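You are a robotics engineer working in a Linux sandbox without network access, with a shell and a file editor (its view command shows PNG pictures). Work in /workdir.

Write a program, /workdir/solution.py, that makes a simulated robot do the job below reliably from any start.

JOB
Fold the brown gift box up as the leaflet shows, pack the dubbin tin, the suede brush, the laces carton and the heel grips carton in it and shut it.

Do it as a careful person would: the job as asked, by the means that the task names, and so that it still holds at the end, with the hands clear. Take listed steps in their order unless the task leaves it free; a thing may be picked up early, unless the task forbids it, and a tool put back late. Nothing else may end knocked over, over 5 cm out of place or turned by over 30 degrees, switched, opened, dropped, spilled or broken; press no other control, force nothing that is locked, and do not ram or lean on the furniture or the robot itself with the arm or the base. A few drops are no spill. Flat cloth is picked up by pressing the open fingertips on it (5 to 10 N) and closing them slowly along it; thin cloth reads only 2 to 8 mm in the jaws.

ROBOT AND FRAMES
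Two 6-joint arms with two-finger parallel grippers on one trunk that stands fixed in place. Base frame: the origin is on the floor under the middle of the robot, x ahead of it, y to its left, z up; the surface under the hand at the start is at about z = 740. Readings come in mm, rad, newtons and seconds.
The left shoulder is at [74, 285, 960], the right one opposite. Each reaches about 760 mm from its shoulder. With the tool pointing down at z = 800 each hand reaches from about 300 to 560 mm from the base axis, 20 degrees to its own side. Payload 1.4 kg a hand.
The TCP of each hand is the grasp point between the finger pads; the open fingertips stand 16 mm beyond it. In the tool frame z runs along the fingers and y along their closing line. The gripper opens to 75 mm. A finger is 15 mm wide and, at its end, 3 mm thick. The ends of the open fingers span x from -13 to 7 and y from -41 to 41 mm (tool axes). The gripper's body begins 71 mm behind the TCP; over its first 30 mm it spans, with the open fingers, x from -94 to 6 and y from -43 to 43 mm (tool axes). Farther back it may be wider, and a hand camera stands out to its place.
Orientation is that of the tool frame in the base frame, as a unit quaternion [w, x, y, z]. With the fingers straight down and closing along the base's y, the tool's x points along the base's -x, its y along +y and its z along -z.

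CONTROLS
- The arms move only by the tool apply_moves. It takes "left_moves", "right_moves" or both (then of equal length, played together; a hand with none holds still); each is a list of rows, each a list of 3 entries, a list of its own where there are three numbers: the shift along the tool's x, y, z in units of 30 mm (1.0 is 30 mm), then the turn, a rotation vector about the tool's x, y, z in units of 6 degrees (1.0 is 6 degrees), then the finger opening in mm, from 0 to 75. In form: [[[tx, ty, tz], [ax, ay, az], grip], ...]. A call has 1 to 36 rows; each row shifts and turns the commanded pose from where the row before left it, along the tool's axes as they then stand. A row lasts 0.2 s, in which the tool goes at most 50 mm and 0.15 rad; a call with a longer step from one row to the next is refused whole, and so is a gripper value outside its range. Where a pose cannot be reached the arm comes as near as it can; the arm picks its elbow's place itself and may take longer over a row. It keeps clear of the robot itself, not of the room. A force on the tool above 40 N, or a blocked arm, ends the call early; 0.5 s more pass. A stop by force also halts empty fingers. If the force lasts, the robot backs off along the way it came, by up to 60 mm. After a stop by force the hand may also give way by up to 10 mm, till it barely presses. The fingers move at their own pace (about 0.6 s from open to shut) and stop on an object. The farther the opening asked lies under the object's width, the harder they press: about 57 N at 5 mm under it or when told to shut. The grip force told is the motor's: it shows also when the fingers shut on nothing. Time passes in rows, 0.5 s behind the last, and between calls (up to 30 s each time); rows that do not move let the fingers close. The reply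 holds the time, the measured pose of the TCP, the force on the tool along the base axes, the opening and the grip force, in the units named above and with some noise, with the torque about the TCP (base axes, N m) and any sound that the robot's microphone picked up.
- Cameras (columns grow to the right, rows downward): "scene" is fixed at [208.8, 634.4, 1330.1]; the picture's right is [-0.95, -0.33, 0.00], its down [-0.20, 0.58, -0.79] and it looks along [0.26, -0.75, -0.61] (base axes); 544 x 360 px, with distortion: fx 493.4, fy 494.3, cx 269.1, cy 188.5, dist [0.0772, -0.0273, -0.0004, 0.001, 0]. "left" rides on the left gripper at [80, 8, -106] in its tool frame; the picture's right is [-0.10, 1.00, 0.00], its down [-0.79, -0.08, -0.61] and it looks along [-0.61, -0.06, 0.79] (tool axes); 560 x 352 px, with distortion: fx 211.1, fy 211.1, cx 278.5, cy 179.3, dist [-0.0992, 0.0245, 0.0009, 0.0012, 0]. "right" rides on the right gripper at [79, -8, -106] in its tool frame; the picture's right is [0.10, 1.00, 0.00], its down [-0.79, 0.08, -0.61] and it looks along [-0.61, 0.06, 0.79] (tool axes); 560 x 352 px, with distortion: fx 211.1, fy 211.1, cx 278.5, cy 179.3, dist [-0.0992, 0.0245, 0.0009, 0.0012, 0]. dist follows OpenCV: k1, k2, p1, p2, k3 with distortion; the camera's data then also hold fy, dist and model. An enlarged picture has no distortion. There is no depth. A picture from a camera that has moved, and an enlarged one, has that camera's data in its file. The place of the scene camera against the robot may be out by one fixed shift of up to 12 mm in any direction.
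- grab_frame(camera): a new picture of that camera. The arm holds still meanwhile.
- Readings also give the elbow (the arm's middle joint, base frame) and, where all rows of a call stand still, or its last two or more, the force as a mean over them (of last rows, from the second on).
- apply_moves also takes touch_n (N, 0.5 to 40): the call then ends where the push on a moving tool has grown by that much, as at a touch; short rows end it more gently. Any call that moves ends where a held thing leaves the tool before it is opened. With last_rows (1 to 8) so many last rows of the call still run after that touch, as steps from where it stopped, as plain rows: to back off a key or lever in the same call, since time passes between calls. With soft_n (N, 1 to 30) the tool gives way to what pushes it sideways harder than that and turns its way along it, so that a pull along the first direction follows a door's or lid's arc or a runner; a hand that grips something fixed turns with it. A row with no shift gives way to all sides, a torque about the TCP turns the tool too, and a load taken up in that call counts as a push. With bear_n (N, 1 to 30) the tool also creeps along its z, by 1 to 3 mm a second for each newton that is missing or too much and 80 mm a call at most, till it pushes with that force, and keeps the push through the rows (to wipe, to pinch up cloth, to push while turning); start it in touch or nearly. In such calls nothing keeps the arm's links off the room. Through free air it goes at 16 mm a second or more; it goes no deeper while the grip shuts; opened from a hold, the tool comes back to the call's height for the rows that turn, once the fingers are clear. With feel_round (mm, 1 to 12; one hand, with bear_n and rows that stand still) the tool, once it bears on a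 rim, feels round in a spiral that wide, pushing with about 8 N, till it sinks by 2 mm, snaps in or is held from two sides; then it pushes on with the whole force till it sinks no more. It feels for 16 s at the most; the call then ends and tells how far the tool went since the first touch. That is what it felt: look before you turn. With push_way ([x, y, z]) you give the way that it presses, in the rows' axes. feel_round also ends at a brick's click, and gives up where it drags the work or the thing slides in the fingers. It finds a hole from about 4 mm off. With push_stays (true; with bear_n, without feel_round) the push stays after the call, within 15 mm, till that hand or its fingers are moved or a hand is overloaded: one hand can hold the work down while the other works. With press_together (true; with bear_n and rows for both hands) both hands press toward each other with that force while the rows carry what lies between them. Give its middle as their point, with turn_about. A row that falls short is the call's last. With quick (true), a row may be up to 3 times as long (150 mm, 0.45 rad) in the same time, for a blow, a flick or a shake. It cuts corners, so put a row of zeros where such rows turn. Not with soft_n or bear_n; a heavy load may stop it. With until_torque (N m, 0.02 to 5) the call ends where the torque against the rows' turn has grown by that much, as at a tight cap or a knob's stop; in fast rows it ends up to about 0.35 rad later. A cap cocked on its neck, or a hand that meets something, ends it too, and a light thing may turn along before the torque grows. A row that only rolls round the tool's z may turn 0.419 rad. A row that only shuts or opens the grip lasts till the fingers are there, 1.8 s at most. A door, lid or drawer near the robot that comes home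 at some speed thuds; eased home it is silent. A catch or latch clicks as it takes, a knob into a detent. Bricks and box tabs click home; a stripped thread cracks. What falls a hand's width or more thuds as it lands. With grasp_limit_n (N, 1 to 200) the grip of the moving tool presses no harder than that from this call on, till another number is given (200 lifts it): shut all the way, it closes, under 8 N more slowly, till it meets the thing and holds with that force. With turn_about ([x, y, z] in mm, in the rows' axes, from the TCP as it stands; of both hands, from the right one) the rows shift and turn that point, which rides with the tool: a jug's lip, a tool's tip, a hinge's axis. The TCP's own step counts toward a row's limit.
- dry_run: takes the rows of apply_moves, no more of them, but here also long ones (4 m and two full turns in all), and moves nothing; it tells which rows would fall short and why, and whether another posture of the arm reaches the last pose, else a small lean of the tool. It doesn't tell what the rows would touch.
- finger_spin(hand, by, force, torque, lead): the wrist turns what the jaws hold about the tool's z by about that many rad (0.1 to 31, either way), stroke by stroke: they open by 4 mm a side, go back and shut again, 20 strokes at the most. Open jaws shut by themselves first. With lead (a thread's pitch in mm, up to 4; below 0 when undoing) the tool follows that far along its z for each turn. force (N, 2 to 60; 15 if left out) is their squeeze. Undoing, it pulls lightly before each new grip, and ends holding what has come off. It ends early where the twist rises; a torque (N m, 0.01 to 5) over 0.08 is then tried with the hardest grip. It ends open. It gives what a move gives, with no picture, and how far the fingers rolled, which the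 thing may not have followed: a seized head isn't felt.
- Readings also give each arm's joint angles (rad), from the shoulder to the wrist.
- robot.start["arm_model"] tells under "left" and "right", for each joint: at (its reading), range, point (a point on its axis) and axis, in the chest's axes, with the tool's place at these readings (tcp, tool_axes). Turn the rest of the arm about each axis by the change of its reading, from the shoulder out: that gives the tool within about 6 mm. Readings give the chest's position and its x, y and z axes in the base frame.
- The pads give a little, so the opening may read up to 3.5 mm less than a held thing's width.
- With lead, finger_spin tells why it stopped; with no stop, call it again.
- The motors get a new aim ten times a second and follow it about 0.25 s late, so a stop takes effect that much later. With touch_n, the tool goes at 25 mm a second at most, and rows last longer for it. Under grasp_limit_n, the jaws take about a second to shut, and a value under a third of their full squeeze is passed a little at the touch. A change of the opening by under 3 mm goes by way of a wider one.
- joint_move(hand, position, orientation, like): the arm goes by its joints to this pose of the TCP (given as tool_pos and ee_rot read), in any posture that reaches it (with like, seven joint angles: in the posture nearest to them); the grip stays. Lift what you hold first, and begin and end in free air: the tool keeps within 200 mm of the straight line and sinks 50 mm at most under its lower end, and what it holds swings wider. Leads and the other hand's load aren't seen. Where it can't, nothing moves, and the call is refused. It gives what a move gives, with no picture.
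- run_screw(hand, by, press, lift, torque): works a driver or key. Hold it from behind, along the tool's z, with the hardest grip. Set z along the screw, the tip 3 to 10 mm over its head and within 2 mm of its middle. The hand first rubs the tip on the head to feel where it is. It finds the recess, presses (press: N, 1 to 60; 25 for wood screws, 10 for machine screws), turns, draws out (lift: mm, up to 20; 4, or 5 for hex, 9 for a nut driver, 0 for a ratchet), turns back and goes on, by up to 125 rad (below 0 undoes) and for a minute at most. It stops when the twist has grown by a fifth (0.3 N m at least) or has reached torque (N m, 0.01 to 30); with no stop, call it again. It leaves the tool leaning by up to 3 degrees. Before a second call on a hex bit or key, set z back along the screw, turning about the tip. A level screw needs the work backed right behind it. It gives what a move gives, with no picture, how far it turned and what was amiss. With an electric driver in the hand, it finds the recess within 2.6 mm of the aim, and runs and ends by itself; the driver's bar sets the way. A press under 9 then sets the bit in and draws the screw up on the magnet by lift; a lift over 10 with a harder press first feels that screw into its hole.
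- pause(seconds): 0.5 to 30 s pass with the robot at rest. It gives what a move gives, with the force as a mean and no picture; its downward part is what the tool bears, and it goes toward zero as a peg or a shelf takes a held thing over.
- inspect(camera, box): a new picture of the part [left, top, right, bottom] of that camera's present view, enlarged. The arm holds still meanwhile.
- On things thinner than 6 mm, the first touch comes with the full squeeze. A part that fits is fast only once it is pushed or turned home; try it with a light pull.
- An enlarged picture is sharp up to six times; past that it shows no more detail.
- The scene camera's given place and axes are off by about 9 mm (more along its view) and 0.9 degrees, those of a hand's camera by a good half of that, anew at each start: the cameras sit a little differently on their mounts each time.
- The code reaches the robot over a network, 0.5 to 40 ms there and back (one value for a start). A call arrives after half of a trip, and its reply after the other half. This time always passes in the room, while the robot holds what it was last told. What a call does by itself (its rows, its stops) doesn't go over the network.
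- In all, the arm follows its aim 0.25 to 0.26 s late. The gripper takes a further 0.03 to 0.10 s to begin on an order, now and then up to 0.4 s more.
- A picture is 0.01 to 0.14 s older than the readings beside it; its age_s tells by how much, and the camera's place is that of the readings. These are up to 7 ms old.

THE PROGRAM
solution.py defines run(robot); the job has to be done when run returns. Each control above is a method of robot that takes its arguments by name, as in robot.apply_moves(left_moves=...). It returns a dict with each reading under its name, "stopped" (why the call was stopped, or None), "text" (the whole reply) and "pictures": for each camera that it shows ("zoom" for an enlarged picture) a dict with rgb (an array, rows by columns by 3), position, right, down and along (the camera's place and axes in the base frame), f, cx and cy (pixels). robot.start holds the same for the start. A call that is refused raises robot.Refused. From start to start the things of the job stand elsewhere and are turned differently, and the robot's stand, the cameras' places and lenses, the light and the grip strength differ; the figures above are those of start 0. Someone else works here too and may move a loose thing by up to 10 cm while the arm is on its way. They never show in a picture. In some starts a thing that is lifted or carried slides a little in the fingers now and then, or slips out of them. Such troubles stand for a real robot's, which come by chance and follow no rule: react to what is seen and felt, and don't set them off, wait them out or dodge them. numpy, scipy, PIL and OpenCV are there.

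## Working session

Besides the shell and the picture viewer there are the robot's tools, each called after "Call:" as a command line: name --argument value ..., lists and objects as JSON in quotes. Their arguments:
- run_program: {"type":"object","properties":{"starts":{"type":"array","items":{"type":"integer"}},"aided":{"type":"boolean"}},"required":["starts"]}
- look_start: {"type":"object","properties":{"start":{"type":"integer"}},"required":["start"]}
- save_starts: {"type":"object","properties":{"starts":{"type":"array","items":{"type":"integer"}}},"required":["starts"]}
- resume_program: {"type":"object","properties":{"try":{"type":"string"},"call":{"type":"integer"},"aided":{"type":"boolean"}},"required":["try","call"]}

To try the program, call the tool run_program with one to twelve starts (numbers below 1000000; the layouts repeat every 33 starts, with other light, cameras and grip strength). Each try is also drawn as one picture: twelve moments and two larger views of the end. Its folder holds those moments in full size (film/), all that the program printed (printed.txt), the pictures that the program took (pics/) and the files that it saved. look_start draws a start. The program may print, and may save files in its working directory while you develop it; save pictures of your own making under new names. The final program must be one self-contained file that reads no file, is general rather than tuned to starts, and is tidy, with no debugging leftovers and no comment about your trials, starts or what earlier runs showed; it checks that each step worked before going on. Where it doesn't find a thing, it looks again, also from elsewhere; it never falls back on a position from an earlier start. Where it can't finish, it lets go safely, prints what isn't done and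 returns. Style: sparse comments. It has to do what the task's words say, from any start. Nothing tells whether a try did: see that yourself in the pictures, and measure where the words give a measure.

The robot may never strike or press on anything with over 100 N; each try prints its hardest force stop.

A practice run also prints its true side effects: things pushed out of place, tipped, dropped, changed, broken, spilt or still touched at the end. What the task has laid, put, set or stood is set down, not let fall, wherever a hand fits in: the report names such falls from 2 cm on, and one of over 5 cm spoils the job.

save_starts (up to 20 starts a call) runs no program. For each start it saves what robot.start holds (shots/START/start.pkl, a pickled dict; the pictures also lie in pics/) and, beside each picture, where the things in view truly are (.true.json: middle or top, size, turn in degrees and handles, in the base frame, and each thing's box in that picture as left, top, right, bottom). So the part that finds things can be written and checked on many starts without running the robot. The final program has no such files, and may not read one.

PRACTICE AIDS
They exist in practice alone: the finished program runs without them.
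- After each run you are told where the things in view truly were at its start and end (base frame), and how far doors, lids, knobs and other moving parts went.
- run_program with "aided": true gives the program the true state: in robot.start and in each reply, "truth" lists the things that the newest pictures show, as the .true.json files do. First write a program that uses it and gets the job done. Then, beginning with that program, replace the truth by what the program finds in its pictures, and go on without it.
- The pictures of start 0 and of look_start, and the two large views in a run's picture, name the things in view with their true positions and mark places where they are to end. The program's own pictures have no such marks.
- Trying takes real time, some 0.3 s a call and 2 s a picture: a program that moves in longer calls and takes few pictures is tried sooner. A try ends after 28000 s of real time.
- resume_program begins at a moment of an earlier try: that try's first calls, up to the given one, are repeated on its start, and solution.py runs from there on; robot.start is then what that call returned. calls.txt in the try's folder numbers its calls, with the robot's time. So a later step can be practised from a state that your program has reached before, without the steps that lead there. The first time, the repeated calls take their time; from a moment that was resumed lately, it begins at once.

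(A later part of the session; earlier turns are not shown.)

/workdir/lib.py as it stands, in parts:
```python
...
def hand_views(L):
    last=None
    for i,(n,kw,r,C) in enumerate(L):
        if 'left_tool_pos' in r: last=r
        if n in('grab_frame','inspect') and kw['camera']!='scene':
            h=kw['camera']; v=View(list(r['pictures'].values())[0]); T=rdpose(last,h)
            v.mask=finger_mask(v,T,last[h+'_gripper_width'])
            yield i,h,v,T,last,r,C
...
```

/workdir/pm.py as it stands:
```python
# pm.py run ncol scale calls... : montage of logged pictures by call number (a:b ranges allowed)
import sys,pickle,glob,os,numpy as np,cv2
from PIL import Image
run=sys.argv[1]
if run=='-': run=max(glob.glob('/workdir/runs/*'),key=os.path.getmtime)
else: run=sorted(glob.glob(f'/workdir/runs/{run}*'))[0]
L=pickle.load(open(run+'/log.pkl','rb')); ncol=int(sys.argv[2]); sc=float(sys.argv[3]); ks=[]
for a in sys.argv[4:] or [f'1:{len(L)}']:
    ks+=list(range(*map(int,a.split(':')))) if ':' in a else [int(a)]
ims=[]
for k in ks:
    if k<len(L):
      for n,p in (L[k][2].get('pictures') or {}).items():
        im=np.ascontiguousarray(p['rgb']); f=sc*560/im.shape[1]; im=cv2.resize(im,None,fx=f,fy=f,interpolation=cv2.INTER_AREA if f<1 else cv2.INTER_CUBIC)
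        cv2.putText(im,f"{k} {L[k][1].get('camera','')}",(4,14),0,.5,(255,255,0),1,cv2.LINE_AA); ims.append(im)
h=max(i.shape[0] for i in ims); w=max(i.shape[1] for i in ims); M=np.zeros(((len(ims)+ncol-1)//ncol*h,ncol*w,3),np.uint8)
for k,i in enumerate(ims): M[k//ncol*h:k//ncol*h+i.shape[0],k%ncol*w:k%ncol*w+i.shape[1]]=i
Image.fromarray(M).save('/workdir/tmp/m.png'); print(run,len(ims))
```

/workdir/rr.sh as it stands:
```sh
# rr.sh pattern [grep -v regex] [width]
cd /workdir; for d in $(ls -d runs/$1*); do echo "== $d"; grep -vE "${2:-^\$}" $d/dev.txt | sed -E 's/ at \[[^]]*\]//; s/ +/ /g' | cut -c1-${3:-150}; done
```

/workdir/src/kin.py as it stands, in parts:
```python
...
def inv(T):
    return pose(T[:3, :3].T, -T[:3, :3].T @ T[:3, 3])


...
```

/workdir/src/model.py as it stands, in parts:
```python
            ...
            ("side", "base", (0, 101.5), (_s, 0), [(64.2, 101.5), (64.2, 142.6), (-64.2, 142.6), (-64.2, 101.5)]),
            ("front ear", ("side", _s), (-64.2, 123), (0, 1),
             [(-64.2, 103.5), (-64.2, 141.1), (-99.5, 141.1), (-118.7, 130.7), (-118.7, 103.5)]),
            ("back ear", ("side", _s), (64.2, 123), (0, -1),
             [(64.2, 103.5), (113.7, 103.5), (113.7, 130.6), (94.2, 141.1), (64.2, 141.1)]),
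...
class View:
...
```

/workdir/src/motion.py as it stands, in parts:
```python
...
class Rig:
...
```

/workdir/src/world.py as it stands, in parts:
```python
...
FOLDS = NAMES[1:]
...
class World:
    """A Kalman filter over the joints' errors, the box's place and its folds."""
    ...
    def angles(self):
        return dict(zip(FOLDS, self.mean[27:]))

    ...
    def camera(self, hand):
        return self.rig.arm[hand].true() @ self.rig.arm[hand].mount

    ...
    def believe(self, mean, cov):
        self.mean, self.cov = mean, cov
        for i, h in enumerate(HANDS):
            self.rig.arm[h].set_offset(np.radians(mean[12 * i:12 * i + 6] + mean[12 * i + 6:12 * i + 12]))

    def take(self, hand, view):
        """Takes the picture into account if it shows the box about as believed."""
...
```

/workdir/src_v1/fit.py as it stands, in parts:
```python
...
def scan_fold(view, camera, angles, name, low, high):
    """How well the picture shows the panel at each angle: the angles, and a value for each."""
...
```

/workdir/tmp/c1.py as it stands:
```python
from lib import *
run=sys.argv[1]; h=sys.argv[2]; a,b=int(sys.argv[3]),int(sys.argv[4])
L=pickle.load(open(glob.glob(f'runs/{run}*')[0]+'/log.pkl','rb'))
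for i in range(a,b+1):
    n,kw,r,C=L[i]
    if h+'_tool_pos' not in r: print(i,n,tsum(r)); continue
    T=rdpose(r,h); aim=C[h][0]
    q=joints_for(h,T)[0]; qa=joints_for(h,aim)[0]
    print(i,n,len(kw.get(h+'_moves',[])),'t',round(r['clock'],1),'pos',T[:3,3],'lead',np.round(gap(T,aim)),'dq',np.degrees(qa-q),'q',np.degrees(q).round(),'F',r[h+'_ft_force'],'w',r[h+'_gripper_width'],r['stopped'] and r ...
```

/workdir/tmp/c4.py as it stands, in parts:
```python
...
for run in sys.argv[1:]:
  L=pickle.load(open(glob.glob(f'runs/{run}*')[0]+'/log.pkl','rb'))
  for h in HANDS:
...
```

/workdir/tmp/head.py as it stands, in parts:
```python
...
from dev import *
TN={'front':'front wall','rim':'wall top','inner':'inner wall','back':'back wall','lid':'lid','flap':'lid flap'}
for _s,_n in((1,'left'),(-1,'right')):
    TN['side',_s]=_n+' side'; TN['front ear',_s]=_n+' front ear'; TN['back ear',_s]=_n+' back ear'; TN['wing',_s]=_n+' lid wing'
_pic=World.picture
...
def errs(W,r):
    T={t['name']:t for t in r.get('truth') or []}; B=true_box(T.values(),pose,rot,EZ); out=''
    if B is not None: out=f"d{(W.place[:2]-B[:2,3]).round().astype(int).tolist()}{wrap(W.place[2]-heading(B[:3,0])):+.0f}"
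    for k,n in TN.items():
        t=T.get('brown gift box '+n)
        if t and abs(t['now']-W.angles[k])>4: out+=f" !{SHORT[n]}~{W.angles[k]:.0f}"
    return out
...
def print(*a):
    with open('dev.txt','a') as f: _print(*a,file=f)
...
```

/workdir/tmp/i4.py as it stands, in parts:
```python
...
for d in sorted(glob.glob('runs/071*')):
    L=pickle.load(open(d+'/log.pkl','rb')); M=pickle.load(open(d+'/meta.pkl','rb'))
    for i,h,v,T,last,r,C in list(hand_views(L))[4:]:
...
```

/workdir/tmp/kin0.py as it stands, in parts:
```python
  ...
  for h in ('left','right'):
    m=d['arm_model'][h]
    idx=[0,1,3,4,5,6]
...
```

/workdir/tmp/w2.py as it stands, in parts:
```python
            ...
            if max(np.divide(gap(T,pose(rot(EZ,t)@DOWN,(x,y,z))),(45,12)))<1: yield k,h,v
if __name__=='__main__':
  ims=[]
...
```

```bash
cd /workdir && cat > tmp/c7.py <<'E'
from lib import *
import re,collections
C=collections.Counter(); ex={}
for d in sorted(glob.glob('runs/0[567]*')):
    if not os.path.exists(d+'/log.pkl') or int(d[5:8])<62: continue
    for i,(n,kw,r,_) in enumerate(pickle.load(open(d+'/log.pkl','rb'))):
        for k,v in r.items():
            if k.startswith(('left_','right_','chest')) or k in('text','clock','truth','pictures','arm_model') or 'allow' in k or v is None: continue
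            key=(k,re.sub(r'[-\d., ]+',' ',str(v))[:110]); C[key]+=1; ex.setdefault(key,[]).append(f'{d[5:]}:{i}')
for k,c in C.most_common(25): print(c,k,ex[k][:3],ex[k][-1])
E
./py tmp/c7.py; ./py pm.py 074_start19 2 1 107 114 121 142
```

```text
480 ('taken', '') ['062_start4:414', '062_start4:420', '062_start4:422'] 074_start8:152
80 ('every row is in reach', '') ['075_start0:4', '075_start0:6', '075_start0:7'] 075_start26:72
70 ('stops so far', ' the hardest at N') ['074_start3:37', '074_start8:68', '074_start8:69'] 074_start8:148
57 ('left hand would fall short', "row (row : the arm would meet the robot's body; short by mm and rad; no clear posture reaches the last pose fr") ['075_start0:3', '075_start0:5', '075_start0:12'] 075_start26:70
7 ('3.02 times; it has an f, cx and cy of its own', '') ['062_start4:479', '063_start4:480', '064_start4:477'] 070_start4:565
4 ('1.36 times; it has an f, cx and cy of its own', '') ['071_start3:1', '071_start3:5', '072_start2:3'] 073_start2:3
4 ('left hand out of reach, approached as far as the arm can', "row (row : the arm would meet the robot's body; short by mm and rad)") ['074_start0:176', '074_start0:177', '074_start0:178'] 074_start0:179
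3 ('1.27 times; it has an f, cx and cy of its own', '') ['071_start0:2', '071_start0:6', '072_start26:3'] 072_start26:3
3 ('1.24 times; it has an f, cx and cy of its own', '') ['072_start0:3', '073_start0:3', '074_start0:3'] 074_start0:3
3 ('1.15 times; it has an f, cx and cy of its own', '') ['072_start3:3', '073_start3:3', '074_start3:3'] 074_start3:3
3 ('1.32 times; it has an f, cx and cy of its own', '') ['072_start8:3', '073_start8:3', '074_start8:3'] 074_start8:3
2 ('the right forearm leant on something, up to 5 N', '') ['068_start4:414', '068_start4:424'] 068_start4:424
2 ('1.73 times; it has an f, cx and cy of its own', '') ['071_start0:1', '071_start0:5'] 071_start0:5
2 ('3.36 times; it has an f, cx and cy of its own', '') ['071_start16:1', '071_start16:5'] 071_start16:5
2 ('2.92 times; it has an f, cx and cy of its own', '') ['071_start16:2', '071_start16:6'] 071_start16:6
2 ('1.23 times; it has an f, cx and cy of its own', '') ['071_start3:2', '071_start3:6'] 071_start3:6
2 ('2.34 times; it has an f, cx and cy of its own', '') ['071_start9:1', '071_start9:5'] 071_start9:5
2 ('1.69 times; it has an f, cx and cy of its own', '') ['071_start9:2', '071_start9:6'] 071_start9:6
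2 ('1.48 times; it has an f, cx and cy of its own', '') ['072_start19:3', '074_start19:3'] 074_start19:3
2 ('left hand would fall short', 'row (row : the arm would meet the other arm; short by mm and rad; no clear posture reaches the last pose from ') ['075_start0:21', '075_start0:50'] 075_start0:50
1 ('stopped', 'stopped in row (right hand): the held thing left the tool; the commanded pose is now the measured one') ['064_start4:468'] 064_start4:468
1 ('stopped in row 11 (right hand)', 'the held thing left the tool; the commanded pose is now the measured one') ['064_start4:468'] 064_start4:468
1 ('the right forearm leant on something, up to 7 N', '') ['068_start4:416'] 068_start4:416
1 ('the right forearm leant on something, up to 6 N', '') ['069_start4:416'] 069_start4:416
1 ('stopped', 'stopped in row (left hand): the arm was blocked (hand on something outside); the commanded pose is now the mea') ['073_start2:139'] 073_start2:139
/workdir/runs/074_start19 4
```

View /workdir/tmp/m.png

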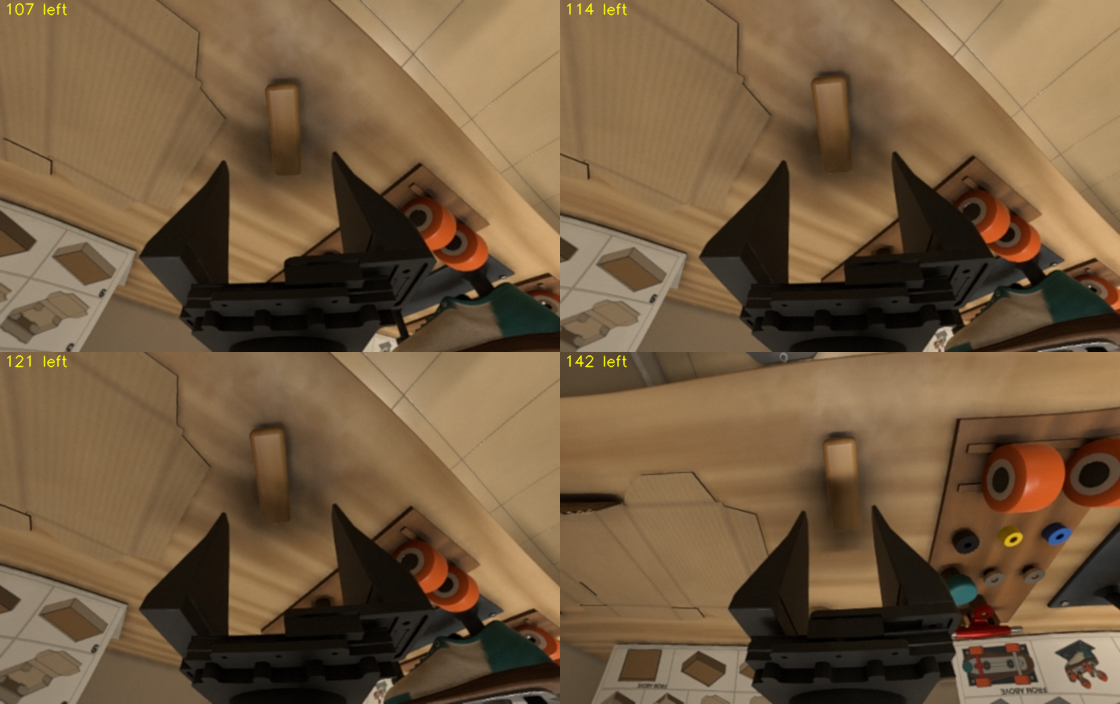

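```bash
cd /workdir && cat > tmp/s1.py <<'E'
from lib import *
TN={'front':'front wall','rim':'wall top','inner':'inner wall','back':'back wall','lid':'lid','flap':'lid flap'}
for _s,_n in((1,'left'),(-1,'right')):
    TN['side',_s]=_n+' side'; TN['front ear',_s]=_n+' front ear'; TN['back ear',_s]=_n+' back ear'; TN['wing',_s]=_n+' lid wing'
class R: pass
def worlds(run):
    """yields (call, hand, view, W before the picture, truth dict)"""
    L=pickle.load(open(run+'/log.pkl','rb')); M=pickle.load(open(run+'/meta.pkl','rb')); last=None
    for i,(n,kw,r,C) in enumerate(L):
        if 'left_tool_pos' in r: last=r
        if i in M:
            m=M[i]; h=kw['camera']; rob=R(); rob.start=last; rig=Rig(rob); W=World(rig,(0,0,0)); W.believe(m['mean'].copy(),m['cov'].copy()); rig.arm[h].mount=m['mount']
            v=View(r['pictures'][h]); v.mask=np.unpackbits(m['mask'])[:v.rgb.shape[0]*v.rgb.shape[1]].reshape(v.rgb.shape[:2])
            T={t['name']:t for t in r.get('truth') or []}
            yield i,h,v,W,{k:T['brown gift box '+n]['now'] for k,n in TN.items() if 'brown gift box '+n in T},T
if __name__=='__main__':
  out=[]
  for run in sys.argv[1:]:
    for i,h,v,W,A,T in worlds(glob.glob(f'runs/{run}*')[0]):
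        names=[k for k in A if W.cov[27+FOLDS.index(k),27+FOLDS.index(k)]>60]
        if not names or not W.take(h,v): continue
        for k in names:
            t0=time.time(); a,val=scan_fold(v,inv(W.box)@W.camera(h),W.angles,k,-6,120); j=val.argmax(); second=val[abs(a-a[j])>14].max()
            print(run[4:],i,h[0],TN[k],'true',round(A[k]),'fit',round(W.angles[k]),'scan',a[j],round(val[j],1),'2nd',round(second,1),'at true',round(val[abs(a-A[k]).argmin()],1))
E
./py tmp/s1.py 074_start19 074_start0 074_start3 074_start8 | cut -c1-100
```

```text
start19 37 r left side true 16 fit 15 scan 15 12.3 2nd 10.1 at true 12.3
start19 50 r left side true 16 fit 16 scan 12 12.6 2nd 8.5 at true 12.4
start19 63 r left side true 27 fit 30 scan 30 11.4 2nd 6.5 at true 10.6
start19 75 r left side true 52 fit 50 scan 51 10.2 2nd 4.0 at true 10.2
start19 90 r left side true 77 fit 76 scan 75 10.3 2nd 6.3 at true 7.4
start19 104 r left side true 78 fit 77 scan 78 10.1 2nd 6.2 at true 10.1
start19 192 r right side true 23 fit 16 scan 15 15.2 2nd 9.0 at true 12.1
start19 205 r right side true 36 fit 32 scan 33 19.2 2nd 10.3 at true 17.4
start19 218 r right side true 58 fit 57 scan 57 20.4 2nd 7.9 at true 20.4
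start19 233 r right side true 81 fit 81 scan 81 16.4 2nd 8.8 at true 16.4
start19 250 l left front ear true 69 fit 86 scan 69 3.7 2nd 1.8 at true 3.7
start19 268 l right front ear true 86 fit 89 scan 90 4.6 2nd 3.6 at true 4.1
start19 286 r right back ear true 85 fit 85 scan 90 3.5 2nd 3.2 at true 2.6
start19 304 r left back ear true 84 fit 83 scan 84 3.8 2nd 1.1 at true 3.8
start19 441 r left lid wing true 1 fit 14 scan 0 4.2 2nd 2.1 at true 4.2
start19 451 r left lid wing true 1 fit 11 scan 0 5.3 2nd 2.2 at true 5.3
start19 464 r left lid wing true 0 fit 30 scan -3 4.5 2nd 2.3 at true 4.5
start0 38 r left side true 8 fit 9 scan 9 14.0 2nd 8.2 at true 14.0
start0 51 r left side true 25 fit 22 scan 21 15.2 2nd 13.5 at true 14.4
start0 64 r left side true 36 fit 36 scan 36 14.1 2nd 7.9 at true 14.1
start0 77 r left side true 58 fit 58 scan 57 12.5 2nd 5.1 at true 12.5
start0 92 r left side true 78 fit 78 scan 78 9.6 2nd 4.6 at true 9.6
start0 109 r right side true 11 fit 11 scan 9 15.3 2nd 8.9 at true 14.9
start0 122 r right side true 28 fit 20 scan 21 14.8 2nd 12.2 at true 11.8
start0 135 r right side true 55 fit 53 scan 51 14.7 2nd 8.5 at true 13.4
start0 150 r right side true 80 fit 80 scan 84 9.5 2nd 0.4 at true 8.9
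start3 30 r left side true 11 fit 11 scan 9 13.1 2nd 6.1 at true 13.0
start8 30 r right side true 3 fit 8 scan 6 13.2 2nd 3.3 at true 12.6
start8 45 r right side true 19 fit 17 scan 15 12.7 2nd 8.8 at true 12.6
start8 58 r right side true 24 fit 22 scan 21 12.4 2nd 7.1 at true 11.9
start8 71 r right side true 27 fit 28 scan 27 12.0 2nd 5.8 at true 12.0
start8 84 r right side true 27 fit 29 scan 27 12.0 2nd 5.3 at true 12.0
start8 97 r right side true 26 fit 28 scan 27 11.8 2nd 5.7 at true 11.8
start8 110 r right side true 26 fit 29 scan 27 11.7 2nd 5.4 at true 11.7
start8 123 r right side true 26 fit 28 scan 27 11.4 2nd 4.9 at true 11.4
start8 136 r right side true 26 fit 28 scan 27 12.2 2nd 5.5 at true 12.2
```

```bash
cd /workdir && sh rr.sh 074_start8 'seen|wall|mount|item|tipped|most' 120 | sed 's/box\[.*t0//' | cut -c1-110 | head -42; sh rr.sh 074_start3 'seen|wall|mount|item' 170 | tail -12; ./py tmp/c1.py 074_start8 right 62 70 | cut -c1-200
```

```text
== runs/074_start8
search [(145, 0.56), (-52, 0.25), (16, 0.37), (-1, 0.31), (-36, 0.21), (-31, 0.23), (145, 0.56), (-47, 0.21), 
7 look left ok q=0.45 n=243 d[8, -7]-1 
7 look right ok q=0.57 n=151 d[9, -7]-1 
11 look left ok q=0.45 n=249 d[9, -8]-1 
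11 look right ok q=0.52 n=287 d[8, -9]-1 
CKPT find-things call 12
 cpu 15 real 62
[ 310. -447.7] [779.2 312.2] [435. 4.3 -98. ]
way ('side', -1) 8.0 right -1 20 [ 0. -101.5 1.5]
15 look right ok q=0.50 n=227 d[7, -9]-1 
17 look right ok q=0.50 n=206 d[7, -9]-1 
 rest 0 foot 26 slant -2.0 span -4.7 outward 2.1 8.0
30 look right ok q=0.49 n=223 d[7, -8]-1 !Rs~8  Rs=3
32 look right ok q=0.47 n=214 d[7, -8]-1  Rs=3
 rest 8 foot 26 slant -2.0 span -8.8 outward 1.8 6.7
45 look right ok q=0.51 n=219 d[8, -6]-1  Rs=19
 rest 17 foot 27 slant -2.0 span -2.2 outward -4.5 9.3
58 look right ok q=0.51 n=219 d[7, -8]-1  Rs=24
 rest 22 foot 28 slant -2.0 span -3.4 outward -5.4 9.6
71 look right ok q=0.54 n=243 d[9, -10]-1  Rs=27
 rest 28 foot 30 slant -2.0 span -13.0 outward 7.3 0.0
84 look right ok q=0.54 n=244 d[8, -10]-1  Rs=27
 rest 29 foot 30 slant -2.0 span -13.2 outward 5.1 0.0
97 look right ok q=0.54 n=244 d[8, -11]-1  Rs=26
 rest 28 foot 30 slant -2.0 span -13.0 outward 7.6 0.1
110 look right ok q=0.54 n=245 d[7, -10]-1  Rs=26
 rest 29 foot 30 slant -2.0 span -13.0 outward 5.7 0.1
123 look right ok q=0.54 n=242 d[7, -10]-1  Rs=26
 rest 28 foot 30 slant -2.0 span -13.0 outward 7.0 0.1
136 look right ok q=0.55 n=244 d[7, -11]-1  Rs=26
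 rest 28 foot 30 slant -2.0 span -13.0 outward 6.6 0.0
TROUBLE 148 Trouble("the ('side', -1) does not come up") ['attempt2075', 'fold_sides2051', 'fold_side2045', 'f
149 trouble err [-2.5 5.2 -0.7] F [ 0.3 -0.3 0.4] w 74.9 0.1  Rs=26
150  Rs=26
151  Rs=26
152  Rs=26
way ('side', 1) 10.0 right 1 0 [ 0. 101.5 1.5]
15 look right ok q=0.50 n=228 d[-5, 1]+1 box[437, -162, 741]y22t0
17 look right ok q=0.47 n=162 d[-3, 2]+1 box[437, -162, 741]y22t0
 rest 0 foot 26 slant -2.0 span -4.3 outward -1.3 11.0
 most 44 w 30.7 shut 30.4
26 tipped err [ 3. -5.4 -4.3] F [-2.5 -1. 27.8] w 30.7 0.1 box[436, -157, 741]y22t0 Ls=11
30 look right ok q=0.48 n=202 d[-2, -1]+0 box[436, -157, 741]y22t0 Ls=11
TROUBLE 37 Trouble('stopped in row 5 (right hand): the force on the tool passed its limit at 40 N (the readings are from after the stop); the commanded pose is now the me
38 trouble err [ 0.9 -1.4 -1.2] F [ 0.1 -0.1 0.3] w 75.0 0.0 box[436, -157, 741]y22t0 Ls=12
39 box[436, -157, 741]y22t0 Ls=12
40 box[436, -157, 741]y22t0 Ls=12
41 box[436, -157, 741]y22t0 Ls=12
62 apply_moves 1 t 113.2 pos [ 441.7 -157.9  774.9] lead [3. 1.] dq [ 0.4  0.9 -1.3  0.6  0.7 -0.5] q [ 22.  38. 103.  27. 104.  45.] F [-5.7, -3.0, 0.1] w 74.6 None
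63 apply_moves 1 t 114.0 pos [ 444.7 -156.   776.4] lead [18.  3.] dq [ 0.4 -0.9 -1.3 -0.6 -0.6 -0.3] q [ 22.  38. 103.  26. 104.  45.] F [1.0, 1.2, -2.4] w 74.6 None
64 apply_moves 10 t 116.5 pos [ 434.  -159.5  754.6] lead [101.  18.] dq [ 0.3  7.7  3.8  6.   1.3 -1.6] q [ 22.  40. 104.  24. 104.  44.] F [-0.4, -0.6, 24.7] w 74.6 None
65 apply_moves 5 t 118.0 pos [ 436.  -154.5  755.6] lead [96. 17.] dq [ 0.4  6.9  4.   5.8  2.3 -0.2] q [ 22.  41. 101.  28. 104.  47.] F [-3.1, -1.8, 22.9] w 63.6 None
66 apply_moves 12 t 121.0 pos [ 443.2 -142.4  766.1] lead [78.  6.] dq [ 0.2  7.3  3.  -8.7 -5.8  2.5] q [ 30.  63.  62.  68. 121.  54.] F [-1.2, -2.4, 23.7] w 42.2 None
67 grab_frame box[492, -50, 741]y-24t0 Rs=59
68 pause 0 t 121.8 pos [ 442.8 -145.8  768.5] lead [81.  7.] dq [ 0.3  7.3  3.2 -9.5 -6.6  2.6] q [ 30.  63.  62.  69. 122.  54.] F [0.2, 0.3, 2.3] w 37.9 stopped (right hand): the force on the tool p
69 apply_moves 6 t 123.6 pos [ 395.9 -197.1  790.1] lead [76.  7.] dq [ -0.3   7.3   6.4 -14.   -6.6   2.2] q [ 23.  40.  97.  47. 113.  41.] F [5.1, 2.8, -1.6] w 74.9 None
70 apply_moves 11 t 126.3 pos [ 427.7 -184.7  894.5] lead [67.  7.] dq [ -1.2   3.   11.  -13.1  -5.4   3.4] q [ 22.  23.  96.  48. 110.  39.] F [-0.1, -0.2, -3.8] w 74.9 None
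```

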